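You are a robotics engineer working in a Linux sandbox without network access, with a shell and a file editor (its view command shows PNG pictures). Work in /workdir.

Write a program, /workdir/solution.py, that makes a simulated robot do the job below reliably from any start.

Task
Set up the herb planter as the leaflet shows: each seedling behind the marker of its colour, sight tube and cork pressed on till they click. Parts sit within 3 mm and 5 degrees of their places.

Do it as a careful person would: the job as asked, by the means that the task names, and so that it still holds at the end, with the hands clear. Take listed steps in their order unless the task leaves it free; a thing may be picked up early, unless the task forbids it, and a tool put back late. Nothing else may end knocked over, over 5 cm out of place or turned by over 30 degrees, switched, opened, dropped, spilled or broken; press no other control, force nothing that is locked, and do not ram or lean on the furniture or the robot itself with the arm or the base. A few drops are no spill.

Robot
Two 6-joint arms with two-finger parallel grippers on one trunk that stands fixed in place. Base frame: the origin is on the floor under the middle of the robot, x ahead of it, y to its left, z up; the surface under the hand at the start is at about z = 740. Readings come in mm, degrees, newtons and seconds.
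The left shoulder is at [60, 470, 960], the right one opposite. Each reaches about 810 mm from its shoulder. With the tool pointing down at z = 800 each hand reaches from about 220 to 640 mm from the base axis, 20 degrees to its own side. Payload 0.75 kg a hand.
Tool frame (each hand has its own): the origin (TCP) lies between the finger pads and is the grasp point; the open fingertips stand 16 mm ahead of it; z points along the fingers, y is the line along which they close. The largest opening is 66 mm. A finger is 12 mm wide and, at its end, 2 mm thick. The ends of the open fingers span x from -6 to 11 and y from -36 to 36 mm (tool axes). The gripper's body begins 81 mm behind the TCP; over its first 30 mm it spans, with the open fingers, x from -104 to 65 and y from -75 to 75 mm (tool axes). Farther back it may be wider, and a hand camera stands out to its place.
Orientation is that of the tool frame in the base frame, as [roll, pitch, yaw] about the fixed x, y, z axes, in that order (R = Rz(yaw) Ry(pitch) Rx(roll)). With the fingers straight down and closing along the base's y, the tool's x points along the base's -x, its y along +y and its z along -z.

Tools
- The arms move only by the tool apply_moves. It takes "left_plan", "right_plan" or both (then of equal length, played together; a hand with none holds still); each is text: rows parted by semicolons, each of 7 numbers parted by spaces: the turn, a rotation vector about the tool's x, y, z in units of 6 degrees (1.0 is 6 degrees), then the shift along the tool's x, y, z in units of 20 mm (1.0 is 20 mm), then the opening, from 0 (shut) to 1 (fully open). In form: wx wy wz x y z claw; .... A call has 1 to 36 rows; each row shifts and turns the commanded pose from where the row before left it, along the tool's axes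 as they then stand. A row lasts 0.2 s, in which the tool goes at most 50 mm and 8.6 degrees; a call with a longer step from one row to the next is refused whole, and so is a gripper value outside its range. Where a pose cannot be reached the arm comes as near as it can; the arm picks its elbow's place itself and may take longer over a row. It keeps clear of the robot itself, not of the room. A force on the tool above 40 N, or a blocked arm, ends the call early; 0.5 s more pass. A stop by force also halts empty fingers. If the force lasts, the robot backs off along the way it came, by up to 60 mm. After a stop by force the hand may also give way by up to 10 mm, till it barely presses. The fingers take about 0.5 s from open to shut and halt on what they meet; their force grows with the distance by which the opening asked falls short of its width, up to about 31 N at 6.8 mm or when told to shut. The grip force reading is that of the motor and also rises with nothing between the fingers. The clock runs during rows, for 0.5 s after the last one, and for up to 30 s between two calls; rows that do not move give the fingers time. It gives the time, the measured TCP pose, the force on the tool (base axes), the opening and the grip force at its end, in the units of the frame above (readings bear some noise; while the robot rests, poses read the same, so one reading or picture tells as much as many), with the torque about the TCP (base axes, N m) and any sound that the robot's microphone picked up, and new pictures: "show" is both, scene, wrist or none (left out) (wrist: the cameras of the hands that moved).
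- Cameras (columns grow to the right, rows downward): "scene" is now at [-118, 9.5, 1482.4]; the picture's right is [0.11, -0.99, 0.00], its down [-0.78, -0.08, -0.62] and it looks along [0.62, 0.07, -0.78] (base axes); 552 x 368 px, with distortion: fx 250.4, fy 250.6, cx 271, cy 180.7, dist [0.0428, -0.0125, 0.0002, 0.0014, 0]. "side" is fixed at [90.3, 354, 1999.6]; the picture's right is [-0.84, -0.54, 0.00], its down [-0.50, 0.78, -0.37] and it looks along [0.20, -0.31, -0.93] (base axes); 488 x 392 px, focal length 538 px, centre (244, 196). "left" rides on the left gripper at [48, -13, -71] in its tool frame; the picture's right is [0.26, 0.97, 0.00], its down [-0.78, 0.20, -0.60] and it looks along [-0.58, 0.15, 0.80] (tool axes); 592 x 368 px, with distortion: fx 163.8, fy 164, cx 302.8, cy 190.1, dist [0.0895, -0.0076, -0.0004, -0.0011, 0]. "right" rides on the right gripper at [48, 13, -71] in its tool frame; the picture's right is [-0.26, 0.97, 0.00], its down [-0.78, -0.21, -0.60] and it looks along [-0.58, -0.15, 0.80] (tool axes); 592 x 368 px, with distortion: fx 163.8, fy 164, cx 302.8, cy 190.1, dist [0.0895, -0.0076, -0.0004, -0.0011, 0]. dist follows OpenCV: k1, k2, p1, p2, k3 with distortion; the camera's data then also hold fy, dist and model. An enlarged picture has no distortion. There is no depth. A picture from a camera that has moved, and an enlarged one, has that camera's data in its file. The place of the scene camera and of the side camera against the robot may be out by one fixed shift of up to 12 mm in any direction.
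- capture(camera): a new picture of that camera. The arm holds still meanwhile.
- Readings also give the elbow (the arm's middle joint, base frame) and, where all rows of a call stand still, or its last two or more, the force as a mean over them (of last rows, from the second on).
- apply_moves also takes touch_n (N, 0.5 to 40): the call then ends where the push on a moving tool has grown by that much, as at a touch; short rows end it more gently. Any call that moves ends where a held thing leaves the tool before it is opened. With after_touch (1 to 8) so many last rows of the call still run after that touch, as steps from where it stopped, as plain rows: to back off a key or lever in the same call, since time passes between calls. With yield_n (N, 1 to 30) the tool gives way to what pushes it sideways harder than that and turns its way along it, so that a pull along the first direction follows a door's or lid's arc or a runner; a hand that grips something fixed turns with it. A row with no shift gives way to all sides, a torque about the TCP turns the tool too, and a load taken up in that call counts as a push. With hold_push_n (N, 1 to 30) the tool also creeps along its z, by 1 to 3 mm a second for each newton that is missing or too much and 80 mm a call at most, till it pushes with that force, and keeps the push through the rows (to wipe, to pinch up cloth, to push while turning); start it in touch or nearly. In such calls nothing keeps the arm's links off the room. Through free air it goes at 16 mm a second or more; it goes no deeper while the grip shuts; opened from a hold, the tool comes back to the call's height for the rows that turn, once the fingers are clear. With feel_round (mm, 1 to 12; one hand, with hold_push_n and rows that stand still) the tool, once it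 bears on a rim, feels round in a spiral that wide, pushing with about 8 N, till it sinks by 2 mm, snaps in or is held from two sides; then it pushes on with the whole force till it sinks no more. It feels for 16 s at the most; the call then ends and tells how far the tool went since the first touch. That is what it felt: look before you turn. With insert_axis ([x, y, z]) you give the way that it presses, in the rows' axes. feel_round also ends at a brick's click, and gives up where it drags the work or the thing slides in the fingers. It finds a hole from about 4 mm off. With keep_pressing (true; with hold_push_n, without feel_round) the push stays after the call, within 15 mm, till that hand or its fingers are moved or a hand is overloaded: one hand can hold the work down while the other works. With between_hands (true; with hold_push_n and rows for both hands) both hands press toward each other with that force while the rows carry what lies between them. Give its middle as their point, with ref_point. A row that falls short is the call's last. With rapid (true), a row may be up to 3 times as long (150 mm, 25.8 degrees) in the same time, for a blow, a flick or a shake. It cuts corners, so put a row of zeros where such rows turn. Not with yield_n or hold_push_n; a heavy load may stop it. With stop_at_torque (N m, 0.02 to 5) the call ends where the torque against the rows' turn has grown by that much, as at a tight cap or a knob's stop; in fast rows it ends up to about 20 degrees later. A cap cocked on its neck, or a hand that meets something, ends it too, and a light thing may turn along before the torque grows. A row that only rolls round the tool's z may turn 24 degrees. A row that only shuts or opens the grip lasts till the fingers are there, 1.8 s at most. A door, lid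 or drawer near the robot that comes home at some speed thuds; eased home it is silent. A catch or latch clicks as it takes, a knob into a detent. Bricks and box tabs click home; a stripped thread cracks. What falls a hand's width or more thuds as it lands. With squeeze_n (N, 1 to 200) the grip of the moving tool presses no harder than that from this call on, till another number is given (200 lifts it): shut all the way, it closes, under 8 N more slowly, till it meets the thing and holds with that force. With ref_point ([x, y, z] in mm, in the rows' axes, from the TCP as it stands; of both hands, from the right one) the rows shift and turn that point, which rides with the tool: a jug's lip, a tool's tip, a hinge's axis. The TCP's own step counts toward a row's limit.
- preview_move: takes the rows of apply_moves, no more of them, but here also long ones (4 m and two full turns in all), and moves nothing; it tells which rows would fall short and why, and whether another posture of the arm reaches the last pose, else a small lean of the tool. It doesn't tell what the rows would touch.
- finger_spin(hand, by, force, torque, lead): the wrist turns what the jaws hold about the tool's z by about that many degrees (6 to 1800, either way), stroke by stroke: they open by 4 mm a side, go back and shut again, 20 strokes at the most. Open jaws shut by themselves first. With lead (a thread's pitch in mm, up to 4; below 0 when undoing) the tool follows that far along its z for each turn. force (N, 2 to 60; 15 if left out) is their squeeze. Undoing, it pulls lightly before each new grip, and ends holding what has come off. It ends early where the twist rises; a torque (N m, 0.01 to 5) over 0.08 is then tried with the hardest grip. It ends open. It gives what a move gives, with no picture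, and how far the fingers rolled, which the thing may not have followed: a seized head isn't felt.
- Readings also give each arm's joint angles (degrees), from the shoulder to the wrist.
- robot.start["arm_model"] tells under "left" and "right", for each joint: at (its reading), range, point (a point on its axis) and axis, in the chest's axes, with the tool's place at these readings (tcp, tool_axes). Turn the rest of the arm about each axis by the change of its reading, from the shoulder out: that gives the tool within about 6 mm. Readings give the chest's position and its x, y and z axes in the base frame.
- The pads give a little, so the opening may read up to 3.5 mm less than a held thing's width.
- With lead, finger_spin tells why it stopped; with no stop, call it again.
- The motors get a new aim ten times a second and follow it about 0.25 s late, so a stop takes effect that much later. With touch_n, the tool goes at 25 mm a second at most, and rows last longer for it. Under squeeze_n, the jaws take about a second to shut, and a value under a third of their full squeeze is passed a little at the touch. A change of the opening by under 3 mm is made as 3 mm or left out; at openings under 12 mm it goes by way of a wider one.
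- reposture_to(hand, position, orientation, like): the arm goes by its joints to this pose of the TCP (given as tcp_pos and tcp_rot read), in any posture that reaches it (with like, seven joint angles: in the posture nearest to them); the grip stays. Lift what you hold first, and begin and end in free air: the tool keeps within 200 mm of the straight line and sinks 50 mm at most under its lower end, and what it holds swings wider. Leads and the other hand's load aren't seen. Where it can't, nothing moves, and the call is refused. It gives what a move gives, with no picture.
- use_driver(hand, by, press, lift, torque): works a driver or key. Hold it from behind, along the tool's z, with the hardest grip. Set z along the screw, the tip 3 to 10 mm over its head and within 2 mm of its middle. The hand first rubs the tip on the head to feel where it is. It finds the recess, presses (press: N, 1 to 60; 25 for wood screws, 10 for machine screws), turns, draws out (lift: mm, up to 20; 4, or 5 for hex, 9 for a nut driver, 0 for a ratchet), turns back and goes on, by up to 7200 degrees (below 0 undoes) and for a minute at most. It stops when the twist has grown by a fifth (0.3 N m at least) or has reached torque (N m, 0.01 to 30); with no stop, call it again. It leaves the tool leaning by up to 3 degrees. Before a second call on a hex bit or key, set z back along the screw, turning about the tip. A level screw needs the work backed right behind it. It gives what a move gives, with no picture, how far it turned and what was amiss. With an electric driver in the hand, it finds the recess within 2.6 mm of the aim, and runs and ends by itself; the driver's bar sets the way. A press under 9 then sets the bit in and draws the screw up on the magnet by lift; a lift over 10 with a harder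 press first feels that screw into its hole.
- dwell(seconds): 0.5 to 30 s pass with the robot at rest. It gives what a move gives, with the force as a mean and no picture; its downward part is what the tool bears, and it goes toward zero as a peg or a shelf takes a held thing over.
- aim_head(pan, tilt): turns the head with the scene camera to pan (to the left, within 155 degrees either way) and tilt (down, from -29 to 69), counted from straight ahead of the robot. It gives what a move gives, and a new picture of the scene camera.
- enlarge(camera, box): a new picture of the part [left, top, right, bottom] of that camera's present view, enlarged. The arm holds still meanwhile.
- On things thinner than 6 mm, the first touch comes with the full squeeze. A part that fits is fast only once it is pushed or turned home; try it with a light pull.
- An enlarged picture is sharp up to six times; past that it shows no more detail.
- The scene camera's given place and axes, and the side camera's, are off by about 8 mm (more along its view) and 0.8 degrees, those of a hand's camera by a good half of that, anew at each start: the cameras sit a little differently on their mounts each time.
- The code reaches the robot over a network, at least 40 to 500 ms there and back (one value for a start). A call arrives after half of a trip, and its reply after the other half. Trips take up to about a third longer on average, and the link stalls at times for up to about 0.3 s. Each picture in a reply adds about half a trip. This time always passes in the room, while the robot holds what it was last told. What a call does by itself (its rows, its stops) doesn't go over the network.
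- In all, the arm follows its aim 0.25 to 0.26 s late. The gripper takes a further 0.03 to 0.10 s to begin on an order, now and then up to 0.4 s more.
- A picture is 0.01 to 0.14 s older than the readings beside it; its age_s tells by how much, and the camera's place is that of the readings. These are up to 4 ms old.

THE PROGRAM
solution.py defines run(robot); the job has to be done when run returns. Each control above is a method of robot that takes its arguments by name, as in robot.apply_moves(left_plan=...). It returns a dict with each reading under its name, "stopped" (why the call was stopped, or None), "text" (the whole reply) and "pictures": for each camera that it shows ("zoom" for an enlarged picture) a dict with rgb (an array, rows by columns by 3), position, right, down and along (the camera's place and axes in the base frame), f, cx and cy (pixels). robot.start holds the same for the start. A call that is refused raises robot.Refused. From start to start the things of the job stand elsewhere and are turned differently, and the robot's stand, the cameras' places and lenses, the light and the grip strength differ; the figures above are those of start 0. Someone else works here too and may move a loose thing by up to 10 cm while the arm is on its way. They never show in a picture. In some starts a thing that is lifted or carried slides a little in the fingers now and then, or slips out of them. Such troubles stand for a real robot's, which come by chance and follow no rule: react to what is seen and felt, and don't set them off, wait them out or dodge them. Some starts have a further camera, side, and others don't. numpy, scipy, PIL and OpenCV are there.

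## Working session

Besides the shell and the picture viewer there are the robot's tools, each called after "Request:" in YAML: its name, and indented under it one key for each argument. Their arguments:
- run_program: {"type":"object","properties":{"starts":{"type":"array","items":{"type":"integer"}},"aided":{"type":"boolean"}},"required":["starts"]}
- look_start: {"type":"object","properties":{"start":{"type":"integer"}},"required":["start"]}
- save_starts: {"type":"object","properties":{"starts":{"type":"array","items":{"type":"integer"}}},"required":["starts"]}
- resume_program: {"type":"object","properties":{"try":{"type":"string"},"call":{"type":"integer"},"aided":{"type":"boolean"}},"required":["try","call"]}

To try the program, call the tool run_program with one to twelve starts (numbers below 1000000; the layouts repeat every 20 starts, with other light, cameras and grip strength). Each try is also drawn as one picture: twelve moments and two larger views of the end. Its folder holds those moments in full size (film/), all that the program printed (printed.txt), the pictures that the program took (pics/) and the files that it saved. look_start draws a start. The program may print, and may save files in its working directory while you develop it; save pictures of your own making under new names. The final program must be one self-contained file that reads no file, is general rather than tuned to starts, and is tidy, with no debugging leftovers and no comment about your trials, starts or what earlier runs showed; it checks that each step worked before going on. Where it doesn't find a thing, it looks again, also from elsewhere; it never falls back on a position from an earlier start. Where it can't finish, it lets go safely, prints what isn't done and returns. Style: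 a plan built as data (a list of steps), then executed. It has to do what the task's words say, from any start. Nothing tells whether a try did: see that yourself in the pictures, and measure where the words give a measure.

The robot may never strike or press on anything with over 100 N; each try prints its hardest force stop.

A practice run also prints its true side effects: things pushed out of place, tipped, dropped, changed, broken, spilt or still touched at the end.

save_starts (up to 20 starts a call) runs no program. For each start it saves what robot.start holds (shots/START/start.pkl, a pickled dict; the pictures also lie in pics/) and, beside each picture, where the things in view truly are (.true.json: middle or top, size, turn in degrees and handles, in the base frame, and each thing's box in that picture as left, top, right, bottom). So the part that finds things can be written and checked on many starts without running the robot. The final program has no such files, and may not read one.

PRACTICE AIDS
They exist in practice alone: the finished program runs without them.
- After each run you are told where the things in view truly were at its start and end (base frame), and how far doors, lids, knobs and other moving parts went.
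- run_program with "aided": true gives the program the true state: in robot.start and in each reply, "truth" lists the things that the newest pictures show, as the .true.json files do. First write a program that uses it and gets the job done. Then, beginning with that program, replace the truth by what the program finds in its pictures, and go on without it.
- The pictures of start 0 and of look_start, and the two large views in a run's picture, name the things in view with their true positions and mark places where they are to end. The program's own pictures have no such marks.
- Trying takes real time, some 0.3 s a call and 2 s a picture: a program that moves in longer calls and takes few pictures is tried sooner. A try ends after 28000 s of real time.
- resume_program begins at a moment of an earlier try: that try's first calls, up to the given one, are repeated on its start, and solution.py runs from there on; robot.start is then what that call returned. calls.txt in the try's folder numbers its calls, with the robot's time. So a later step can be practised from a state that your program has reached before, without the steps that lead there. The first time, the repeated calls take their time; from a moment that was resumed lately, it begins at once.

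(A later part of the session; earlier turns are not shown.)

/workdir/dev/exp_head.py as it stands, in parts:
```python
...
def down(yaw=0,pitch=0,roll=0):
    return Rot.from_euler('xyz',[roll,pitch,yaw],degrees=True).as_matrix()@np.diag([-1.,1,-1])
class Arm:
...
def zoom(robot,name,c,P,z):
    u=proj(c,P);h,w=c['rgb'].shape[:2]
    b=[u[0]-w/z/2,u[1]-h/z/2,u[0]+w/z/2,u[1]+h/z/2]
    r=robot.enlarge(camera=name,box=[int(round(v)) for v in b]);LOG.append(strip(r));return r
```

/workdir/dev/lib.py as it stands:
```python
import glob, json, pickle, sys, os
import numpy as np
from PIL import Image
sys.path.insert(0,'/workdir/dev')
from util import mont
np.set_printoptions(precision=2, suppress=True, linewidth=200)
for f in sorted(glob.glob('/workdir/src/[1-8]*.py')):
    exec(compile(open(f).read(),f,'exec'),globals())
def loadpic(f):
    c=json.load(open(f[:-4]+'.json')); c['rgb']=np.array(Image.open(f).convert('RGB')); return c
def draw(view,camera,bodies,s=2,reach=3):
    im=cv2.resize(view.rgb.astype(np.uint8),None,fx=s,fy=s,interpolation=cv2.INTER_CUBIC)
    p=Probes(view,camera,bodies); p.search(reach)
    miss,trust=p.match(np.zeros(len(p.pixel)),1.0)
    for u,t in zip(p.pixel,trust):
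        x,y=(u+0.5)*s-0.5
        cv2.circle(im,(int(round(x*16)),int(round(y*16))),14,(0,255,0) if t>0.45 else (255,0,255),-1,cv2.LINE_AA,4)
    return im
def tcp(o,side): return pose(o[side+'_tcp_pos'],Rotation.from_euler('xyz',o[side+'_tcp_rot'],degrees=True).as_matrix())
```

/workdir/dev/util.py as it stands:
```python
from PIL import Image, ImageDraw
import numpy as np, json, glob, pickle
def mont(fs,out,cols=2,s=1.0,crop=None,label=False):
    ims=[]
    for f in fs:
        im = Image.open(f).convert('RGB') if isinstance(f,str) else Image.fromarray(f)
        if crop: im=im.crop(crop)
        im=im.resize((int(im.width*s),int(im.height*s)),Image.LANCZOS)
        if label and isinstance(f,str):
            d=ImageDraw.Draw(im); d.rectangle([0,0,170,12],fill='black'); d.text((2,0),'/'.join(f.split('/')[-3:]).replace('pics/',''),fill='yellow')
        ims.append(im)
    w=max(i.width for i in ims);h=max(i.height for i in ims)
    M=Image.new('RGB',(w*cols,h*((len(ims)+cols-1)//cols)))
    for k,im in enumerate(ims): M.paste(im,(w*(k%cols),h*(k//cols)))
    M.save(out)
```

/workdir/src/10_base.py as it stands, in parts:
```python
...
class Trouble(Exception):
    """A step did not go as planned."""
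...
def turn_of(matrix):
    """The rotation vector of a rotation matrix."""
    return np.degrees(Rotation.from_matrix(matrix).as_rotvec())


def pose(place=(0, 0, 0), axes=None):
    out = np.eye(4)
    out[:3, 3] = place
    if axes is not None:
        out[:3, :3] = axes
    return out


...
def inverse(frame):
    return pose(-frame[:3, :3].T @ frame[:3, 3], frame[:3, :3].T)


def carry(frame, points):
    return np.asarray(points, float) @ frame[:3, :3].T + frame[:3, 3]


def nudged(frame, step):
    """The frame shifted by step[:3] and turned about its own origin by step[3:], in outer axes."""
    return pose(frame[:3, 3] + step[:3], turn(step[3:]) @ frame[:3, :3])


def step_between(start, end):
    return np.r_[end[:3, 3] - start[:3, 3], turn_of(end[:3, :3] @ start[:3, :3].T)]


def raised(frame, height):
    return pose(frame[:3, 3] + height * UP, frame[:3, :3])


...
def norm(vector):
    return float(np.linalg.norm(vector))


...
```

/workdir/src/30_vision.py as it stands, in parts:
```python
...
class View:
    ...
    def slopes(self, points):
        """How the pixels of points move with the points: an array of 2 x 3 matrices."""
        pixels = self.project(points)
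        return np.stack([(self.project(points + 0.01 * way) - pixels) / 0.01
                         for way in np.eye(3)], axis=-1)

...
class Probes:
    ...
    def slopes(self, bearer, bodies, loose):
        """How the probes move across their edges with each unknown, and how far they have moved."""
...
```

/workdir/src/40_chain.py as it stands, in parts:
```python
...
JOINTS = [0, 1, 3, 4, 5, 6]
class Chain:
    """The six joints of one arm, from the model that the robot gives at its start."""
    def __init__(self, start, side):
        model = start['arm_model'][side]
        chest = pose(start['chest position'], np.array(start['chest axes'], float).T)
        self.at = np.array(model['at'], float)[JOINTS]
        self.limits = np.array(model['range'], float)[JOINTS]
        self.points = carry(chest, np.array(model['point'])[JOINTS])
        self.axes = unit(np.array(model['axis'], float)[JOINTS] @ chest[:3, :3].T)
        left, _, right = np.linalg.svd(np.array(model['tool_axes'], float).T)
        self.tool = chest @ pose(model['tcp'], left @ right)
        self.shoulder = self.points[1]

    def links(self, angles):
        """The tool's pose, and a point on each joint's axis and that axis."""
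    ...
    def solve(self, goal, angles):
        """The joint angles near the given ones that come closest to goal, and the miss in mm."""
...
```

Request:
run_program:
  starts: [0,23]
  aided: true

```text
start 0: the program ran to its end; ended at 86 s after 54 calls; force stops 0; side effects: none; picture: runs/007_start0/film.png
truly, at the start (base frame, mm): level float middle [390.0, 195.0, 785.0], turned -90.0 degrees; bamboo deck middle [394.0, -5.0, 763.0], turned -90.0 degrees; slotted plant pot middle [305.0, 190.0, 771.0], turned -90.0 degrees; basil seedling middle [305.0, -123.0, 790.0], turned -90.0 degrees; basil marker middle [530.0, -210.0, 779.0], turned -90.0 degrees; slotted plant pot middle [305.0, 107.0, 771.0], turned -90.0 degrees; chives seedling middle [305.0, -193.0, 797.0], turned -90.0 degrees; chives marker middle [390.0, -210.0, 779.0], turned -90.0 degrees; slotted plant pot middle [305.0, 24.0, 771.0], turned -90.0 degrees; parsley seedling middle [305.0, -53.0, 787.0], turned -90.0 degrees; parsley marker middle [460.0, -210.0, 779.0], turned -90.0 degrees; clear sight tube middle [535.0, 195.0, 774.0], turned -90.0 degrees; cork stopper middle [465.0, 197.0, 765.0], turned -90.0 degrees; potting board middle [430.0, -5.0, 754.0], turned -90.0 degrees; blue planter trough middle [503.0, -5.0, 777.0], turned -90.0 degrees; knurled gland nut middle [333.0, -325.0, 747.0], turned -90.0 degrees
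truly, at the end (base frame, mm): level float middle [390.0, 195.0, 785.0], turned -90.0 degrees; bamboo deck middle [394.0, -5.0, 763.0], turned -90.0 degrees; slotted plant pot middle [305.0, 190.0, 771.0], turned -90.0 degrees; basil seedling middle [305.0, -123.0, 790.0], turned -90.0 degrees; basil marker middle [530.0, -210.0, 779.0], turned -90.0 degrees; slotted plant pot middle [305.0, 107.0, 771.0], turned -90.0 degrees; chives seedling middle [305.0, -193.0, 797.0], turned -90.0 degrees; chives marker middle [390.0, -210.0, 779.0], turned -90.0 degrees; slotted plant pot middle [305.0, 24.0, 771.0], turned -90.0 degrees; parsley seedling middle [305.0, -53.0, 787.0], turned -90.0 degrees; parsley marker middle [460.0, -210.0, 779.0], turned -90.0 degrees; clear sight tube middle [535.0, 195.0, 774.0], turned -90.0 degrees; cork stopper middle [465.0, 197.0, 765.0], turned -90.0 degrees; potting board middle [430.0, -5.0, 754.0], turned -90.0 degrees; blue planter trough middle [505.0, -6.0, 777.0], turned -90.0 degrees; knurled gland nut middle [333.0, -325.0, 747.0], turned -90.0 degrees
0, 6] [442.1  53.2 797.2] [179.8, 24.3, 134.9] [0.7, -2.4, -3.5] [-0.08, -0.11, -0.01] None 53.7
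t: 57.3
left_tcp_pos: [441.4, 43.3, 769.7]
left_tcp_rot: [-179.7, 26.4, 134.9]
left_contact_force: [-12.3, 10.0, 15.6]
left_mean force: [-5.82, 4.59, 8.35]
left_torque: [-0.08, -0.33, 0.19]
left_finger_gap: 0.0
left_grip_force: 24.2
left_joint angles: [48.6, 43.5, 0.0, 85.3, -2.9, 24.9, 5.8]
left_elbow: [225.0, 283.1, 1136.1]
right_tcp_pos: [299.1, -397.8, 1017.7]
right_tcp_rot: [179.4, -0.2, 179.9]
right_contact_force: [1.6, 0.9, 0.4]
right_mean force: [1.1, 0.43, 0.74]
right_torque: [-0.06, 0.05, -0.01]
right_finger_gap: 65.9
right_grip_force: 0.0
right_joint angles: [16.3, -20.1, 0.0, 118.7, 0.7, 81.5, 16.2]
right_elbow: [15.0, -483.0, 1261.9]
left joints allow a turn about the tool's z of: [180.0, -170.0]
chest position: [-0.5, 0.1, 959.9]
chest axes: [[1.0, 0.0, 0.0005], [0.0, 1.0, -0.0002], [-0.0005, 0.0002, 1.0]]
head pan, tilt: [0.1, 52.1]
rel [0, 0, 0] [441.4  43.2 769.7] [-179.7, 26.4, 134.9] [-10.8, 9.4, 15.6] [-0.05, -0.16, 0.13] None 58.7
rel [0, 0, 40] [443.3  52.2 786.1] [179.9, 24.6, 135.0] [2.6, -4.1, -3.0] [-0.03, -0.09, -0.05] None 60.1
rel [0, 0, -20] [444.9  47.9 783.9] [-180.0, 26.1, 134.9] [-1.5, 1.6, 2.8] [0.05, 0.08, 0.09] None 62.8
t: 81.4
left_tcp_pos: [441.7, 44.7, 770.0]
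left_tcp_rot: [179.6, 27.0, 134.3]
left_contact_force: [0.5, 2.1, 9.7]
left_mean force: [-1.33, 0.73, 9.1]
left_torque: [0.17, 0.04, 0.03]
left_finger_gap: 0.0
left_grip_force: 23.6
left_joint angles: [48.7, 43.2, 0.0, 86.0, -4.2, 23.9, 6.5]
left_elbow: [223.9, 282.9, 1137.9]
right_tcp_pos: [298.7, -398.1, 1017.7]
right_tcp_rot: [179.3, -0.1, 179.9]
right_contact_force: [-0.5, -0.6, -0.5]
right_mean force: [0.31, 0.04, 0.11]
right_torque: [0.0, 0.01, 0.01]
right_finger_gap: 65.9
right_grip_force: 0.1
right_joint angles: [16.2, -20.2, 0.0, 118.7, 0.7, 81.4, 16.2]
right_elbow: [14.1, -483.0, 1262.0]
left joints allow a turn about the tool's z of: [180.0, -160.0]
the left tool went since the first touch: [0.3, -0.5, 0.0]
chest position: [-0.2, -0.1, 959.9]
chest axes: [[1.0, 0.0, 0.0002], [0.0, 1.0, -0.0001], [-0.0002, 0.0001, 1.0]]
head pan, tilt: [0.1, 52.1]
rel [0, 0, 0] [441.7  44.7 769.9] [179.7, 27.0, 134.3] [-0.3, 1.0, 11.3] [0.12, 0.02, -0.01] None 82.8
rel [0, 0, 40] [430.2  48.7 787.2] [179.8, 24.5, 135.0] [3.2, -3.0, -2.5] [-0.06, -0.07, -0.01] None 84.2
rel [0, 0, 60] [428.1  51.1 844.2] [179.8, 23.9, 135.0] [1.8, -1.7, -2.5] [-0.05, -0.08, 0.03] None 85.6

start 23: the program ran to its end; ended at 95 s after 54 calls; force stops 0; side effects: none; picture: runs/007_start23/film.png
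truly, at the start (base frame, mm): level float middle [390.0, 145.0, 785.0], turned -90.0 degrees; bamboo deck middle [394.0, -55.0, 763.0], turned -90.0 degrees; slotted plant pot middle [305.0, 140.0, 771.0], turned -90.0 degrees; basil seedling middle [305.0, -173.0, 790.0], turned -90.0 degrees; basil marker middle [530.0, -260.0, 779.0], turned -90.0 degrees; slotted plant pot middle [305.0, 57.0, 771.0], turned -90.0 degrees; chives seedling middle [305.0, -243.0, 797.0], turned -90.0 degrees; chives marker middle [390.0, -260.0, 779.0], turned -90.0 degrees; slotted plant pot middle [305.0, -26.0, 771.0], turned -90.0 degrees; parsley seedling middle [305.0, -103.0, 787.0], turned -90.0 degrees; parsley marker middle [460.0, -260.0, 779.0], turned -90.0 degrees; clear sight tube middle [535.0, 145.0, 774.0], turned -90.0 degrees; cork stopper middle [465.0, 147.0, 765.0], turned -90.0 degrees; potting board middle [430.0, -55.0, 754.0], turned -90.0 degrees; blue planter trough middle [503.0, -55.0, 777.0], turned -90.0 degrees; knurled gland nut middle [333.0, -375.0, 747.0], turned -90.0 degrees
truly, at the end (base frame, mm): level float middle [390.0, 145.0, 785.0], turned -90.0 degrees; bamboo deck middle [394.0, -55.0, 763.0], turned -90.0 degrees; slotted plant pot middle [305.0, 140.0, 771.0], turned -90.0 degrees; basil seedling middle [305.0, -173.0, 790.0], turned -90.0 degrees; basil marker middle [530.0, -260.0, 779.0], turned -90.0 degrees; slotted plant pot middle [305.0, 57.0, 771.0], turned -90.0 degrees; chives seedling middle [305.0, -243.0, 797.0], turned -90.0 degrees; chives marker middle [390.0, -260.0, 779.0], turned -90.0 degrees; slotted plant pot middle [305.0, -26.0, 771.0], turned -90.0 degrees; parsley seedling middle [305.0, -103.0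, 787.0], turned -90.0 degrees; parsley marker middle [460.0, -260.0, 779.0], turned -90.0 degrees; clear sight tube middle [535.0, 145.0, 774.0], turned -90.0 degrees; cork stopper middle [465.0, 147.0, 765.0], turned -90.0 degrees; blue planter trough middle [505.0, -56.0, 777.0], turned -90.0 degrees; potting board middle [430.0, -55.0, 754.0], turned -90.0 degrees; knurled gland nut middle [333.0, -375.0, 747.0], turned -90.0 degrees
el [0, 0, 6] [441.    3.2 783. ] [179.5, 24.1, 134.2] [1.4, -3.1, -3.4] [-0.09, -0.1, 0.0] None 62.2
t: 66.0
left_tcp_pos: [444.8, -2.8, 772.8]
left_tcp_rot: [179.9, 26.1, 134.5]
left_contact_force: [-11.1, 12.2, 16.1]
left_mean force: [-7.48, 8.44, 10.78]
left_torque: [-0.03, -0.15, 0.08]
left_finger_gap: 0.0
left_grip_force: 25.5
left_joint angles: [51.8, 49.5, 0.0, 72.1, -5.4, 32.5, 10.2]
left_elbow: [225.1, 260.1, 1109.0]
right_tcp_pos: [298.5, -398.6, 1018.1]
right_tcp_rot: [179.4, -0.3, 179.9]
right_contact_force: [0.5, 0.2, 0.5]
right_mean force: [0.43, 0.12, -0.08]
right_torque: [-0.02, -0.01, -0.01]
right_finger_gap: 65.9
right_grip_force: 0.1
right_joint angles: [16.1, -20.1, 0.0, 118.6, 0.7, 81.7, 16.1]
right_elbow: [13.9, -483.0, 1262.0]
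left joints allow a turn about the tool's z of: [180.0, -160.0]
chest position: [-0.3, 0.1, 959.9]
chest axes: [[1.0, 0.0, 0.0004], [0.0, 1.0, -0.0002], [-0.0004, 0.0002, 1.0]]
head pan, tilt: [0.1, 52.0]
rel [0, 0, 0] [444.8  -2.9 772.8] [179.9, 26.1, 134.5] [-10.0, 11.5, 15.1] [0.0, -0.11, 0.08] None 67.7
rel [0, 0, 40] [441.4   1.5 787.2] [179.5, 24.5, 134.3] [3.3, -4.8, -2.8] [-0.08, -0.12, -0.02] None 69.2
rel [0, 0, -20] [443.1  -0.6 784.7] [179.7, 25.4, 134.2] [-1.6, 1.0, 2.5] [0.07, 0.1, 0.05] None 72.1
t: 90.3
left_tcp_pos: [445.7, -0.1, 772.9]
left_tcp_rot: [179.9, 26.8, 133.5]
left_contact_force: [0.7, -0.2, 8.0]
left_mean force: [-1.99, 0.42, 9.05]
left_torque: [0.13, 0.05, 0.01]
left_finger_gap: 0.0
left_grip_force: 25.7
left_joint angles: [51.4, 48.9, 0.0, 73.5, -4.6, 31.0, 8.2]
left_elbow: [225.1, 263.1, 1111.8]
right_tcp_pos: [298.5, -398.6, 1018.3]
right_tcp_rot: [179.4, -0.2, 179.9]
right_contact_force: [-0.8, -0.3, 0.2]
right_mean force: [0.24, 0.08, -0.06]
right_torque: [-0.01, 0.02, 0.02]
right_finger_gap: 65.9
right_grip_force: 0.1
right_joint angles: [16.1, -20.2, 0.0, 118.6, 0.7, 81.7, 16.1]
right_elbow: [13.9, -483.0, 1262.0]
left joints allow a turn about the tool's z of: [180.0, -160.0]
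the left tool went since the first touch: [1.9, 1.2, 0.0]
chest position: [-0.0, -0.1, 959.9]
chest axes: [[1.0, 0.0, 0.0001], [0.0, 1.0, 0.0], [-0.0001, 0.0, 1.0]]
head pan, tilt: [0.1, 52.0]
rel [0, 0, 0] [445.7  -0.2 772.9] [179.9, 26.8, 133.5] [-0.5, 0.6, 10.0] [0.09, 0.05, -0.03] None 91.9
rel [0, 0, 40] [439.5   9.2 787.1] [179.6, 24.7, 134.5] [3.9, -4.3, -2.8] [-0.08, -0.09, -0.03] None 93.5
rel [0, 0, 60] [437.5  12.1 845.1] [179.5, 24.0, 134.7] [-0.2, -0.3, -2.3] [-0.09, -0.09, 0.0] None 95.1
```

```bash
cd /workdir; for s in 0 23; do grep -v -E '^(right|chest|head|left_(elbow|grip|finger)|left joints)' runs/007_start$s/printed.txt | cut -c1-220 | head -52; done
```

```text
left cmd [430. 125. 922.] err [-1.3  1.   2.3] rot [0.1 0.2 0.3] F [-2.5, 2.3, -0.2] q [43.2, 17.5, 0.0, 96.7, -0.8, 41.2, 1.9] None t 10.8
3 dq [2.9  2.9  2.8  3.14 2.06 2.27] c-q [ 0.06  0.47  0.17 -0.1   0.4   0.4 ] [-0.4, -0.5, 1.3] [-0.06, -0.08, 0.0]
0 dq [ 0.01 -0.01  0.08 -0.   -0.07  0.01] c-q [ 0.05  0.48  0.09 -0.09  0.47  0.39] [-0.5, -0.3, 1.5] [-0.04, -0.12, -0.06]
0.3 dq [0.23 0.48 0.29 0.31 0.67 0.64] c-q [ 0.12  0.3   0.1  -0.1   0.1   0.05] [-1.2, 1.2, 1.4] [-0.04, -0.1, -0.02]
0.3 dq [ 0.34  0.25 -0.01  0.09  0.53  0.4 ] c-q [ 0.08  0.35  0.42  0.11 -0.13 -0.05] [0.0, 0.5, 1.0] [-0.05, -0.07, 0.0]
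-0.3 dq [-0.08  0.04  0.05 -0.11 -0.37 -0.11] c-q [-0.14  0.01  0.06 -0.08 -0.05 -0.24] [1.7, -1.2, 0.4] [0.09, 0.08, 0.01]
-0.3 dq [-0.11 -0.04 -0.02 -0.35 -0.1  -0.06] c-q [-0.33 -0.26 -0.21 -0.04 -0.25 -0.49] [-1.2, 1.4, -0.7] [-0.05, -0.05, 0.01]
-0.3 dq [-0.36 -0.01 -0.37 -0.33 -0.16 -0.61] c-q [-0.27 -0.55 -0.14 -0.   -0.4  -0.17] [0.8, 0.0, -1.3] [0.05, 0.06, 0.03]
-0.3 dq [-0.31 -0.04 -0.   -0.41 -0.61 -0.32] c-q [-0.26 -0.81 -0.44  0.11 -0.09 -0.15] [0.9, 0.2, -1.4] [0.01, 0.05, 0.04]
-0.3 dq [-0.25 -0.02 -0.79 -0.37 -0.15 -0.18] c-q [-0.31 -1.09  0.06  0.18 -0.23 -0.27] [0.9, -2.6, -1.7] [0.08, 0.08, -0.03]
-0.3 dq [-0.29 -0.13 -0.21 -0.27 -0.03 -0.29] c-q [-0.32 -1.26 -0.03  0.15 -0.5  -0.28] [0.9, -0.2, -2.6] [0.05, 0.02, 0.0]
-3 dq [-3.19 -3.39 -2.57 -2.53 -3.15 -3.35] c-q [-0.13 -0.87 -0.46 -0.32 -0.35  0.07] [2.5, -1.8, -2.9] [0.01, 0.04, 0.01]
-0.2 dq [-0.24 -0.27  0.04 -0.15 -0.49 -0.26] c-q [-0.08 -0.81 -0.71 -0.37 -0.06  0.13] [0.9, -1.9, -1.6] [0.07, 0.06, 0.01]
0.3 dq [-0.03 -0.03 -0.05  0.51  0.28 -0.25] c-q [ 0.25 -0.48 -0.35 -0.58 -0.05  0.69] [1.7, -2.1, -1.1] [-0.02, -0.05, 0.0]
0.3 dq [0.29 0.   0.01 0.12 0.2  0.34] c-q [ 0.26 -0.18 -0.06 -0.4   0.05  0.65] [1.3, -1.1, -0.6] [-0.01, -0.07, -0.02]
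0.3 dq [ 0.28 -0.01  0.09  0.2   0.42  0.18] c-q [ 0.27  0.13  0.15 -0.3  -0.06  0.76] [0.3, -1.1, 0.7] [-0.04, -0.1, -0.01]
0.3 dq [0.38 0.05 0.38 0.33 0.07 0.53] c-q [ 0.2   0.37  0.07 -0.33  0.16  0.53] [1.1, -1.0, 1.1] [-0.04, 0.0, 0.03]
0.3 dq [0.4  0.12 0.08 0.06 0.51 0.32] c-q [ 0.1   0.56  0.29 -0.08 -0.04  0.51] [-0.6, -0.1, 1.2] [0.0, -0.05, 0.0]
0.3 dq [ 0.36  0.32  0.18 -0.04  0.3   1.  ] c-q [ 0.04  0.53  0.41  0.26 -0.04 -0.19] [0.7, -0.5, 1.8] [-0.06, -0.13, 0.02]
0 dq [-0.02  0.01  0.04  0.17  0.05 -0.15] c-q [ 0.06  0.52  0.37  0.09 -0.09 -0.04] [0.7, -0.5, 1.0] [-0.05, -0.09, -0.03]
every row is in reach
left cmd [445.  55. 872.] err [-1.3  2.8  1.8] rot [0.35 0.22 0.14] F [-3.8, 3.6, 1.1] q [47.4, 31.8, 0.0, 83.4, -1.8, 40.2, 3.6] None t 32.4
left cmd [445.  55. 812.] err [ 2.4 -1.5  7.8] rot [-0.15 -0.28  0.14] F [0.9, -0.7, 1.0] q [47.5, 37.6, 0.0, 84.8, -2.2, 32.4, 4.1] None t 33.8
left cmd [445.  55. 742.] err [-1.5 -3.8 46.2] rot [-0.07 -0.07 -0.  ] F [-0.2, -0.2, -0.5] q [47.9, 41.1, 0.0, 85.4, -2.6, 28.5, 4.9] stopped in row 8 (left hand): the force on the tool changed by as much as was asked; 
t: 36.1
left_tcp_pos: [443.5, 51.2, 788.2]
left_tcp_rot: [-180.0, 25.1, 135.0]
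left_contact_force: [-0.2, -0.2, -0.5]
left_torque: [-0.1, -0.08, 0.03]
left_joint angles: [47.9, 41.1, 0.0, 85.4, -2.6, 28.5, 4.9]
stopped in row 8 (left hand): the force on the tool changed by as much as was asked; the commanded pose now lies on the row's line, as far along as the tool got
still [443.6  51.2 788.3] [0.3, -0.3, -1.4] [0.19, -0.19, -0.78] [-0.07, -0.05, 0.02]
still [443.7  51.2 788.4] [-0.8, -0.2, -0.2] [0.17, -0.19, -1.14] [-0.06, -0.05, 0.03]
rel [0, 0, -6] [444.7  50.3 788.8] [-180.0, 25.6, 135.0] [-1.7, 2.0, 3.6] [0.07, 0.01, 0.03] None 39.5
rel [0, 0, -6] [444.4  48.1 787.9] [-179.9, 26.0, 135.1] [-5.0, 4.4, 6.5] [0.03, -0.01, 0.08] None 40.9
rel [0, 0, -6] [442.5  46.6 780. ] [-179.9, 25.9, 134.7] [-3.1, 2.9, 4.3] [0.02, 0.02, 0.03] None 42.4
rel [0, 0, -6] [441.4  45.1 775.9] [-179.9, 26.1, 134.5] [-4.3, 2.6, 5.5] [0.05, -0.06, 0.06] None 43.8
rel [0, 0, 6] [441.2  46.1 775.1] [-179.9, 25.8, 134.5] [-1.0, 0.0, 1.1] [-0.05, -0.09, 0.0] None 45.2
rel [0, 0, 6] [440.8  49.2 773.9] [180.0, 25.0, 134.6] [1.2, -1.3, -1.6] [-0.09, -0.04, 0.02] None 46.6
rel [0, 0, 6] [440.7  51.4 773.7] [179.9, 24.4, 134.7] [1.9, -2.6, -3.2] [-0.07, -0.06, 0.03] None 48.0
rel [0, 0, 6] [442.1  53.1 779.4] [179.8, 24.3, 134.9] [2.5, -1.9, -3.4] [-0.07, -0.06, -0.02] None 49.4
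rel [0, 0, 6] [441.7  53.7 784.6] [179.8, 24.2, 134.9] [0.9, -1.2, -3.0] [-0.04, -0.1, -0.02] None 50.9
rel [0, 0, 6] [442.1  53.2 792.3] [179.8, 24.4, 134.9] [1.8, -2.9, -3.3] [-0.02, -0.05, -0.01] None 52.3
rel [0, 0, 6] [442.1  53.2 797.2] [179.8, 24.3, 134.9] [0.7, -2.4, -3.5] [-0.08, -0.11, -0.01] None 53.7
t: 57.3
left_tcp_pos: [441.4, 43.3, 769.7]
left_tcp_rot: [-179.7, 26.4, 134.9]
left_contact_force: [-12.3, 10.0, 15.6]
left_mean force: [-5.82, 4.59, 8.35]
left_torque: [-0.08, -0.33, 0.19]
left_joint angles: [48.6, 43.5, 0.0, 85.3, -2.9, 24.9, 5.8]
rel [0, 0, 0] [441.4  43.2 769.7] [-179.7, 26.4, 134.9] [-10.8, 9.4, 15.6] [-0.05, -0.16, 0.13] None 58.7
left cmd [430.  75. 922.] err [-0.7  3.7  2. ] rot [0.1 0.2 0.4] F [-3.3, 3.9, 0.3] q [47.5, 23.4, 0.0, 87.3, -3.4, 44.7, 7.8] None t 13.1
3 dq [2.92 3.05 1.7  2.69 3.14 2.4 ] c-q [ 0.3   0.57  0.76  0.23 -0.41  0.51] [0.1, 0.1, 2.1] [-0.07, -0.09, -0.03]
0 dq [-0.    0.01  0.05  0.02  0.04 -0.01] c-q [ 0.3   0.56  0.71  0.2  -0.45  0.52] [-0.5, 0.5, 0.9] [-0.07, -0.11, -0.02]
0.3 dq [0.44 0.37 0.33 0.21 0.45 0.82] c-q [ 0.17  0.5   0.68  0.3  -0.6  -0.  ] [-1.2, 1.7, 0.7] [-0.09, -0.1, 0.01]
0.3 dq [0.21 0.12 0.37 0.34 0.06 0.01] c-q [ 0.26  0.67  0.61  0.26 -0.37  0.29] [0.8, 0.5, 1.3] [-0.1, -0.12, -0.02]
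-0.3 dq [-0.01 -0.01  0.09 -0.07 -0.38  0.02] c-q [-0.03  0.38  0.22  0.03 -0.29 -0.03] [1.6, -1.8, 0.5] [0.09, 0.1, 0.02]
-0.3 dq [-0.29 -0.01  0.04 -0.45 -0.06  0.02] c-q [-0.04  0.09 -0.12  0.18 -0.53 -0.35] [0.5, 1.2, -0.3] [0.11, 0.13, 0.03]
-0.3 dq [-0.25 -0.06 -0.01 -0.19 -0.27 -0.71] c-q [-0.08 -0.14 -0.41  0.07 -0.56  0.06] [-1.6, 0.7, 0.0] [0.1, 0.11, 0.06]
-0.3 dq [-0.28  0.02 -0.33 -0.3  -0.25 -0.09] c-q [-0.11 -0.47 -0.38  0.08 -0.61 -0.15] [-0.6, 0.3, -2.2] [0.07, 0.11, 0.0]
-0.3 dq [-0.18  0.03 -0.14 -0.1  -0.58 -0.13] c-q [-0.23 -0.8  -0.54 -0.12 -0.32 -0.32] [0.2, -1.5, -1.7] [0.11, 0.09, 0.03]
-0.3 dq [-0.44 -0.11 -0.52 -0.48 -0.2  -0.33] c-q [-0.09 -0.99 -0.32  0.05 -0.42 -0.3 ] [0.3, 0.7, -2.1] [-0.07, -0.02, 0.0]
-3 dq [-3.04 -3.35 -2.15 -3.03 -3.66 -3.11] c-q [-0.05 -0.64 -1.17  0.08  0.24 -0.19] [2.9, -2.3, -2.3] [0.09, 0.1, 0.02]
-0.2 dq [-0.05 -0.09 -0.27 -0.16 -0.04 -0.11] c-q [-0.2  -0.74 -1.11  0.04  0.08 -0.28] [0.7, 0.0, -3.0] [-0.05, -0.01, 0.0]
0.3 dq [ 0.03  0.06 -0.14  0.05 -0.02  0.08] c-q [ 0.07 -0.5  -0.66  0.29  0.39 -0.06] [1.7, -1.9, -1.1] [-0.01, 0.03, -0.02]
0.3 dq [ 0.26  0.   -0.03  0.48  0.71  0.13] c-q [ 0.11 -0.2  -0.33  0.12 -0.02  0.11] [-0.9, 0.6, -0.7] [-0.11, -0.04, -0.02]
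0.3 dq [ 0.32 -0.05  0.03  0.1   0.12  0.21] c-q [ 0.09  0.15 -0.06  0.32  0.16  0.2 ] [0.9, -0.1, -1.4] [0.02, 0.0, -0.02]
0.3 dq [ 0.31 -0.02  0.1   0.18  0.52  0.77] c-q [ 0.08  0.47  0.14  0.44 -0.06 -0.27] [-1.0, 1.1, 0.4] [-0.03, -0.05, -0.02]
0.3 dq [ 0.25  0.13  0.41  0.65 -0.   -0.04] c-q [0.14 0.64 0.03 0.08 0.24 0.08] [0.6, 0.5, 1.3] [0.06, -0.01, -0.04]
0.3 dq [0.33 0.35 0.23 0.21 0.51 0.27] c-q [0.11 0.59 0.1  0.18 0.03 0.11] [-0.1, -0.6, 1.3] [0.01, -0.04, 0.01]
0 dq [-0.03  0.04  0.02  0.26  0.02 -0.11] c-q [ 0.14  0.55  0.08 -0.08  0.01  0.22] [-0.9, 0.9, 0.4] [-0.07, -0.13, -0.02]
every row is in reach
left cmd [445.   5. 872.] err [-0.4  2.7  3.2] rot [ 0.2  -0.06  0.08] F [-4.0, 4.3, 0.3] q [51.2, 38.9, 0.0, 70.5, -3.9, 46.0, 8.3] None t 38.1
left cmd [445.   5. 812.] err [ 2.  -1.2  8.5] rot [-0.16 -0.41 -0.11] F [1.1, -1.1, 1.4] q [51.2, 44.2, 0.0, 72.1, -4.4, 38.7, 8.8] None t 39.6
left cmd [445.   5. 742.] err [-2.5 -3.2 32.5] rot [ 0.26 -0.12 -0.57] F [-0.1, -0.8, -0.8] q [51.7, 48.9, 0.0, 72.6, -5.0, 33.9, 9.6] stopped in row 10 (left hand): the force on the tool changed by as much as was asked;
t: 42.5
left_tcp_pos: [442.5, 1.8, 774.5]
left_tcp_rot: [179.7, 24.9, 134.3]
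left_contact_force: [-0.1, -0.8, -0.8]
left_torque: [-0.16, 0.01, 0.0]
left_joint angles: [51.7, 48.9, 0.0, 72.6, -5.0, 33.9, 9.6]
stopped in row 10 (left hand): the force on the tool changed by as much as was asked; the commanded pose now lies on the row's line, as far along as the tool got
still [442.6   1.9 774.6] [1.1, -1.0, -0.7] [0.75, -1.04, -1.3] [-0.12, -0.06, 0.01]
still [442.7   1.9 774.8] [0.5, 0.2, -1.5] [-0.28, 0.17, -0.95] [-0.16, -0.05, -0.05]
rel [0, 0, -6] [443.    1.5 775. ] [179.7, 25.1, 134.3] [-1.7, 1.0, 1.7] [0.08, 0.11, 0.04] None 46.4
rel [0, 0, -6] [443.1   0.1 773.8] [179.7, 25.4, 134.3] [-2.5, 1.4, 2.7] [0.1, 0.05, 0.05] None 48.0
rel [0, 0, -6] [443.1  -1.1 772.9] [179.9, 25.8, 134.6] [-7.3, 6.1, 10.4] [0.06, -0.06, 0.14] None 49.6
rel [0, 0, -6] [443.8  -2.6 772.6] [179.9, 26.3, 134.6] [-10.1, 11.0, 16.7] [0.15, -0.13, 0.16] None 51.2
rel [0, 0, 6] [443.8  -2.6 772.7] [179.9, 26.3, 134.6] [-7.5, 8.2, 11.5] [-0.1, -0.1, 0.04] None 52.8
rel [0, 0, 6] [443.5  -2.3 772.9] [179.8, 26.1, 134.2] [-1.4, 0.1, 3.0] [-0.12, -0.12, -0.09] None 54.4
rel [0, 0, 6] [442.7  -1.  772.8] [179.7, 25.5, 134.3] [0.5, -1.8, 1.6] [-0.08, -0.13, -0.05] None 55.9
rel [0, 0, 6] [441.6   0.4 772.9] [179.6, 24.9, 134.2] [1.8, -1.6, -1.7] [-0.13, -0.13, -0.02] None 57.5
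rel [0, 0, 6] [440.9   2.6 773. ] [179.5, 24.3, 134.2] [1.7, -3.2, -3.0] [-0.08, -0.11, -0.05] None 59.0
rel [0, 0, 6] [440.7   2.8 777.2] [179.5, 24.2, 134.2] [1.6, -2.6, -3.1] [-0.1, -0.09, -0.02] None 60.6
rel [0, 0, 6] [441.    3.2 783. ] [179.5, 24.1, 134.2] [1.4, -3.1, -3.4] [-0.09, -0.1, 0.0] None 62.2
t: 66.0
left_tcp_pos: [444.8, -2.8, 772.8]
left_tcp_rot: [179.9, 26.1, 134.5]
left_contact_force: [-11.1, 12.2, 16.1]
left_mean force: [-7.48, 8.44, 10.78]
left_torque: [-0.03, -0.15, 0.08]
left_joint angles: [51.8, 49.5, 0.0, 72.1, -5.4, 32.5, 10.2]
rel [0, 0, 0] [444.8  -2.9 772.8] [179.9, 26.1, 134.5] [-10.0, 11.5, 15.1] [0.0, -0.11, 0.08] None 67.7
```

```bash
cd /workdir/dev; cat > t10.py <<'EOF'
from lib import *
s=pickle.load(open(f'../shots/3/start.pkl','rb'));C=Chain(s,'left')
def P(p,r): return pose(p,Rotation.from_euler('xyz',r,degrees=True).as_matrix())
q0=np.array([51.7,48.9,72.6,-5,33.9,9.6])
c0=P([445,5,775],[180,25,135])
seq=[(0,[442.7,1.9,774.8],[179.7,24.9,134.3],[-0.28,0.17,-0.95],[-.16,-.05,-.05]),
(-6,[443,1.5,775],[179.7,25.1,134.3],[-1.7,1,1.7],[.08,.11,.04]),
(-12,[443.1,.1,773.8],[179.7,25.4,134.3],[-2.5,1.4,2.7],[.1,.05,.05]),
(-18,[443.1,-1.1,772.9],[179.9,25.8,134.6],[-7.3,6.1,10.4],[.06,-.06,.14]),
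(-24,[443.8,-2.6,772.6],[179.9,26.3,134.6],[-10.1,11,16.7],[.15,-.13,.16]),
(-18,[443.8,-2.6,772.7],[179.9,26.3,134.6],[-7.5,8.2,11.5],[-.1,-.1,.04]),
(-12,[443.5,-2.3,772.9],[179.8,26.1,134.2],[-1.4,.1,3],[-.12,-.12,-.09]),
(-6,[442.7,-1,772.8],[179.7,25.5,134.3],[.5,-1.8,1.6],[-.08,-.13,-.05]),
(0,[441.6,.4,772.9],[179.6,24.9,134.2],[1.8,-1.6,-1.7],[-.13,-.13,-.02]),
(6,[440.9,2.6,773],[179.5,24.3,134.2],[1.7,-3.2,-3],[-.08,-.11,-.05]),
(12,[440.7,2.8,777.2],[179.5,24.2,134.2],[1.6,-2.6,-3.1],[-.1,-.09,-.02])]
R=[]
for dz,p,r,F,M in seq:
    q=C.solve(P(p,r),q0)[0];c=C.solve(raised(c0,dz),q0)[0];T,J=C.slopes(q)
    tau=J[:3].T@F*57.2958/1000+J[3:].T@M;print(c-q,tau);R.append(np.r_[c-q,tau])
R=np.array(R)
for j in (1,2,4): print(j,np.polyfit(np.radians(R[:,j]),-R[:,6+j],1))
print(s['arm_model']['left'])
EOF
python t10.py; cd ..; python -c "
import sys; sys.path.insert(0,'dev')
from util import *
mont(['runs/007_start0/film.png'],'/tmp/a.png',1,0.8)"
```

```text
[-0.41 -0.24  0.48  0.25 -0.37  0.06] [ 0.12  0.47  0.27  0.05 -0.03 -0.01]
[-0.42  0.45  0.4   0.24 -0.78  0.09] [ 0.37 -0.56  0.17  0.13  0.31  0.05]
[-0.52  0.91  0.44  0.34 -0.98 -0.06] [ 0.59 -1.03  0.08  0.12  0.35  0.03]
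[-0.58  1.5   0.24  0.34 -0.98 -0.38] [ 0.96 -4.56 -0.39  0.17  0.78  0.09]
[-0.65  2.08  0.16  0.49 -0.99 -0.53] [ 0.39 -7.34 -0.65 -0.02  1.26  0.06]
[-0.65  1.38  0.27  0.58 -0.4  -0.63] [ 0.36 -5.07 -0.34  0.05  0.84  0.04]
[-0.61  0.71  0.41  0.42 -0.05 -0.13] [ 0.71 -1.82 -0.88  0.03 -0.28 -0.08]
[-0.63  0.04  0.61  0.56 -0.2  -0.37] [ 0.5  -1.44 -1.27 -0.02 -0.6  -0.06]
[-0.63 -0.55  0.68  0.53 -0.28 -0.28] [-0.21  0.4  -0.41 -0.07 -0.46 -0.02]
[-0.56 -1.06  0.59  0.55 -0.29 -0.25] [ 0.47  1.01 -0.33  0.02 -0.55 -0.05]
[-0.56 -1.24  0.58  0.53 -0.2  -0.24] [ 0.26  1.18 -0.11  0.03 -0.44 -0.02]
1 [136.86   0.84]
2 [4.12 0.32]
4 [81.   0.6]
{'at': [61.71, 24.13, 0.0, 58.15, 0.04, 98.68, 61.38], 'range': [[-175.0, 175.0], [-104.0, 70.0], [0.0, 0.0], [2.0, 178.0], [-175.0, 175.0], [-105.0, 126.0], [-175.0, 175.0]], 'point': [[60.0, 470.0, -48.1], [60.0, 470.0, 0.0], [60.0, 470.0, 0.0], [143.9, 314.2, 249.5], [237.8, 139.7, 276.3], [284.8, 52.4, 289.8], [283.9, 53.9, 185.1]], 'axis': [[0.0, 0.0, -1.0], [0.8805, 0.474, 0.0], [0.0, 0.0, 0.0], [0.8805, 0.474, 0.0], [-0.4697, 0.8725, -0.1345], [0.8806, 0.4739, -0.0006], [0.0085, -0.0144, 0.9999]], 'slides': [False, False, False, False, False, False, False], 'tcp': [283.2, 55.3, 90.1], 'tool_axes': [[-1.0, 0.0049, 0.0077], [0.005, 0.9999, 0.0144], [-0.0077, 0.0144, -0.9999]]}
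```

View /tmp/a.png

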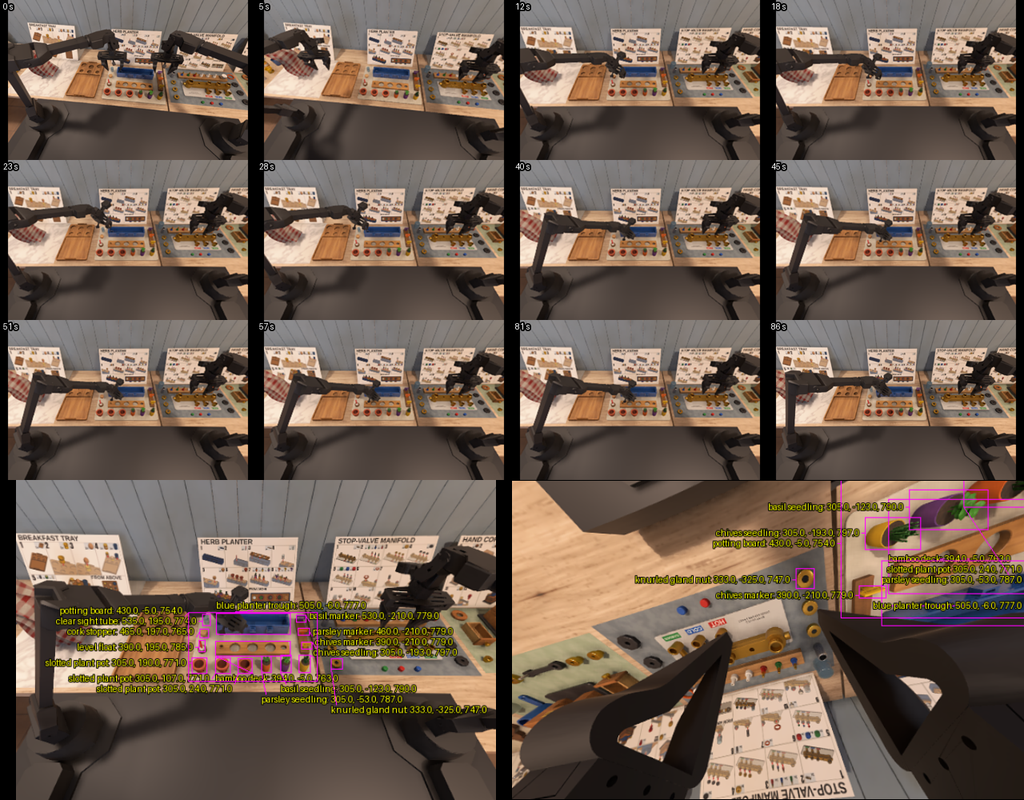

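```bash
cd /workdir; cat > src/50_hand.py <<'EOF'
# ---------------------------------------------------------------------------------- hands

class Gauge:
    """Learns, as a Kalman filter, where the tool truly is for given joint readings.

    The unknowns are an offset of each joint, one of the tool and one of the whole arm.
    """

    def __init__(self, chain):
        self.chain = chain
        self.joints, self.tool, self.base = np.zeros(6), np.eye(4), pose(chain.shoulder)
        self.doubt = np.diag(np.array([3] * 6 + [3, 3, 3, 2, 2, 2, 7, 7, 7, 1, 1, 1.0]) ** 2)

    def _stand(self):
        return self.base @ pose(-self.chain.shoulder)

    def pose(self, angles):
        return self._stand() @ self.chain.links(angles + self.joints)[0] @ self.tool

    def solve(self, goal, angles):
        angles, miss = self.chain.solve(inverse(self._stand()) @ goal @ inverse(self.tool),
                                        angles + self.joints)
        return angles - self.joints, miss

    def stretch(self, goal):
        """The distance from the shoulder to the wrist with the tool at goal."""
        flange = inverse(self._stand()) @ goal @ inverse(self.tool)
        return norm(carry(flange, self.chain.wrist) - self.chain.shoulder)

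    def _slopes(self, angles):
        tool, slopes = self.chain.slopes(angles + self.joints)
        whole = np.eye(6)
        whole[:3, 3:] = np.radians(np.cross(np.eye(3), tool[:3, 3] - self.chain.shoulder)).T
        return np.hstack([slopes, np.kron(np.eye(2), tool[:3, :3]), whole])

    def spread(self, angles):
        slopes = self._slopes(angles)
        return np.sqrt(np.diag(slopes @ self.doubt @ slopes.T))

    def loosen(self, shift, spin):
        self.doubt[6:12, 6:12] += np.diag([shift ** 2] * 3 + [spin ** 2] * 3)

    def learn(self, angles, seen, doubt):
        slopes = self._slopes(angles)
        gain = self.doubt @ slopes.T @ np.linalg.inv(slopes @ self.doubt @ slopes.T + doubt)
        for share in (np.eye(6), slopes @ gain):
            if share is not None:
                pass
        target = nudged(self.pose(angles), slopes @ gain @ step_between(self.pose(angles), seen))
        step = gain @ step_between(self.pose(angles), seen)
        self.joints, self.base = self.joints + step[:6], nudged(self.base, step[12:])
        self.tool = self.tool @ inverse(self.pose(angles)) @ target
        self.doubt = self.doubt - gain @ slopes @ self.doubt


class Hand:
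    """One arm with its gripper. It is steered by its joints, whose friction is made up for."""

    PLAY = np.array([0.12, 0.68, 0.42, 0.1, 0.12, 0.2])
    STIFFNESS = np.radians([43, 265, 227, 10, 50, 10]) * 1000
    WIDEST = 66.0

    def __init__(self, robot, side):
        self.robot, self.side = robot, side
        self.chain = Chain(robot.start, side)
        self.gauge = Gauge(self.chain)
        self.read(robot.start)
        self.aim, self.sag, self.opening = self.angles, np.zeros(6), self.WIDEST

    def read(self, reply):
        def value(name):
            return reply[f'{self.side}_{name}']

        self.read_pose = pose(value('tcp_pos'), Rotation.from_euler(
            'xyz', value('tcp_rot'), degrees=True).as_matrix())
        self.angles = self.chain.solve(self.read_pose, np.array(value('joint angles'))[JOINTS])[0]
        self.gap, self.force = value('finger_gap'), np.array(value('contact_force'))

    @property
    def pose(self):
        return self.gauge.pose(self.angles)

    def command(self, aims, rest=1, **options):
        """Sends the arm through these joint angles, a row each, and returns the reply."""
        frames = [self.chain.links(angles)[0] for angles in [self.aim, *aims]]
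        steps = [inverse(a) @ b for a, b in zip(frames, frames[1:])] + [np.eye(4)] * rest
        rows = '; '.join(' '.join(f'{value:.5f}' for value in (
            *turn_of(step[:3, :3]) / 6, *step[:3, 3] / 20, self.opening / self.WIDEST))
            for step in steps)
        reply = self.robot.apply_moves(**{f'{self.side}_plan': rows, 'show': 'none'}, **options)
        self.read(reply)
        self.aim = self.angles + self.sag if reply['stopped'] else [self.aim, *aims][-1]
        return reply

    def follow(self, path, free=True):
        """Moves through a list of joint angles. In free air it learns how the joints sag."""
        start = self.angles
        strain = ((self.aim - start - self.sag) / self.PLAY).clip(-1.3, 1.3)
        aims = []
        for before, after in zip([start, *path], path):
            strain = np.clip(strain + (after - before) / 0.06, np.minimum(strain, -1),
                             np.maximum(strain, 1))
            if not aims:
                aims.append(before + self.sag + 0.8 * strain * self.PLAY)
            aims.append(after + self.sag + strain * self.PLAY)
        reply = self.command(aims)
        if free and not reply['stopped']:
            lag, last = self.aim - self.angles, self.angles - ([start, *path][-2])
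            moved = (np.abs(self.angles - start) > 0.15) & (np.abs(strain) >= 1)
            self.sag = np.where(moved, self.sag + 0.5 * (lag - np.sign(strain) * self.PLAY - self.sag), self.sag)
            self.sag = self.sag.clip(lag - 1.3 * self.PLAY, lag + 1.3 * self.PLAY)
        return reply

    def line(self, goal, pace):
        """The joint angles along the straight way to goal, at most pace mm apart."""
        start, path = self.pose, [self.angles]
        step = step_between(start, goal)
        count = int(max(norm(step[:3]) / pace, norm(step[3:]) / 5)) + 1
        for share in np.linspace(0, 1, count + 1)[1:]:
            angles, miss = self.gauge.solve(nudged(start, share * step), path[-1])
            if miss > 1:
                raise Trouble(f'the {self.side} hand cannot reach that far')
            path.append(angles)
        return path[1:]

    def move(self, goal, pace=12, free=True):
        return self.follow(self.line(goal, pace), free)
EOF
cat >> src/40_chain.py <<'EOF'
EOF
python - <<'EOF'
import re
s=open('/workdir/src/40_chain.py').read()
s=s.replace("        self.shoulder = self.points[1]\n","        self.shoulder, self.wrist = self.points[1], carry(inverse(self.tool), self.points[4])\n")
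open('/workdir/src/40_chain.py','w').write(s)
EOF
cat > dev/exp2.py <<'EOF'
def run(robot):
    np.set_printoptions(precision=2)
    L=Arm(robot,'left');R=Arm(robot,'right')
    H=Hand(robot,'left');G=Hand(robot,'right')
    H.move(pose([300,400,1020],down(0)),35);G.move(pose([300,-400,1020],down(0)),35)
    r=robot.aim_head(pan=0,tilt=52);c=r['pictures']['scene']
    T={t['name']:np.array(t['centre']) for t in r['truth']['things']} if isinstance(r['truth'],dict) else {t['name']:np.array(t['centre']) for t in r['truth']}
    B=T['bamboo deck']+[36,0,-11]
    zoom(robot,'scene',c,B+[-10,0,20],3.0)
    for d in ((60,110),(60,-110),(-70,120),(-70,-120)): zoom(robot,'scene',c,B+[*d,20],5.5)
    rng=np.random.default_rng(0);log=[]
    def rec(tag,h,g,q0,a0,sag):
        e=step_between(g,h.pose);log.append(dict(tag=tag,e=e,q0=q0,q=h.angles,a0=a0,aim=h.aim,want=h.gauge.solve(g,h.angles)[0],sag=sag))
    def mv(tag,h,g,pace=12):
        q0,a0,sag=h.angles,h.aim,h.sag;h.move(g,pace);rec(tag,h,g,q0,a0,sag)
    def trim(tag,h,g):
        q0,a0,sag=h.angles,h.aim,h.sag
        Tt,J=h.chain.slopes(h.angles);e=step_between(h.pose,g);W=np.array([1,1,.05,.3,.3,.6])
        A=J[:,[0,3,4,5]]*W[:,None];d=np.zeros(6);d[[0,3,4,5]]=np.linalg.lstsq(A,e*W,rcond=None)[0]
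        h.follow([h.angles+d]);rec(tag,h,g,q0,a0,sag)
    for h,sg in ((H,1),(G,-1)):
        for k in range(6):
            P=np.array([440+rng.uniform(-60,40),sg*rng.uniform(0,120),900]);yaw=np.degrees(np.arctan2(P[1]-sg*470,P[0]-60))
            g=pose(P,down(yaw,-28))
            mv('far',h,raised(g,50),30);mv('down',h,raised(g,15));mv('down2',h,raised(g,5))
            if k%2:
                for i in range(3): mv('fix%d'%i,h,raised(g,5))
            else:
                for i in range(3): trim('trim%d'%i,h,raised(g,5))
            mv('in',h,g,5)
        h.move(pose([300,sg*400,1020],down(0)),35)
    pickle.dump(log,open('servo.pkl','wb'))
EOF
cat src/10_base.py src/40_chain.py src/50_hand.py dev/exp_head.py dev/exp2.py > solution.py
```

```text
(no output)
```

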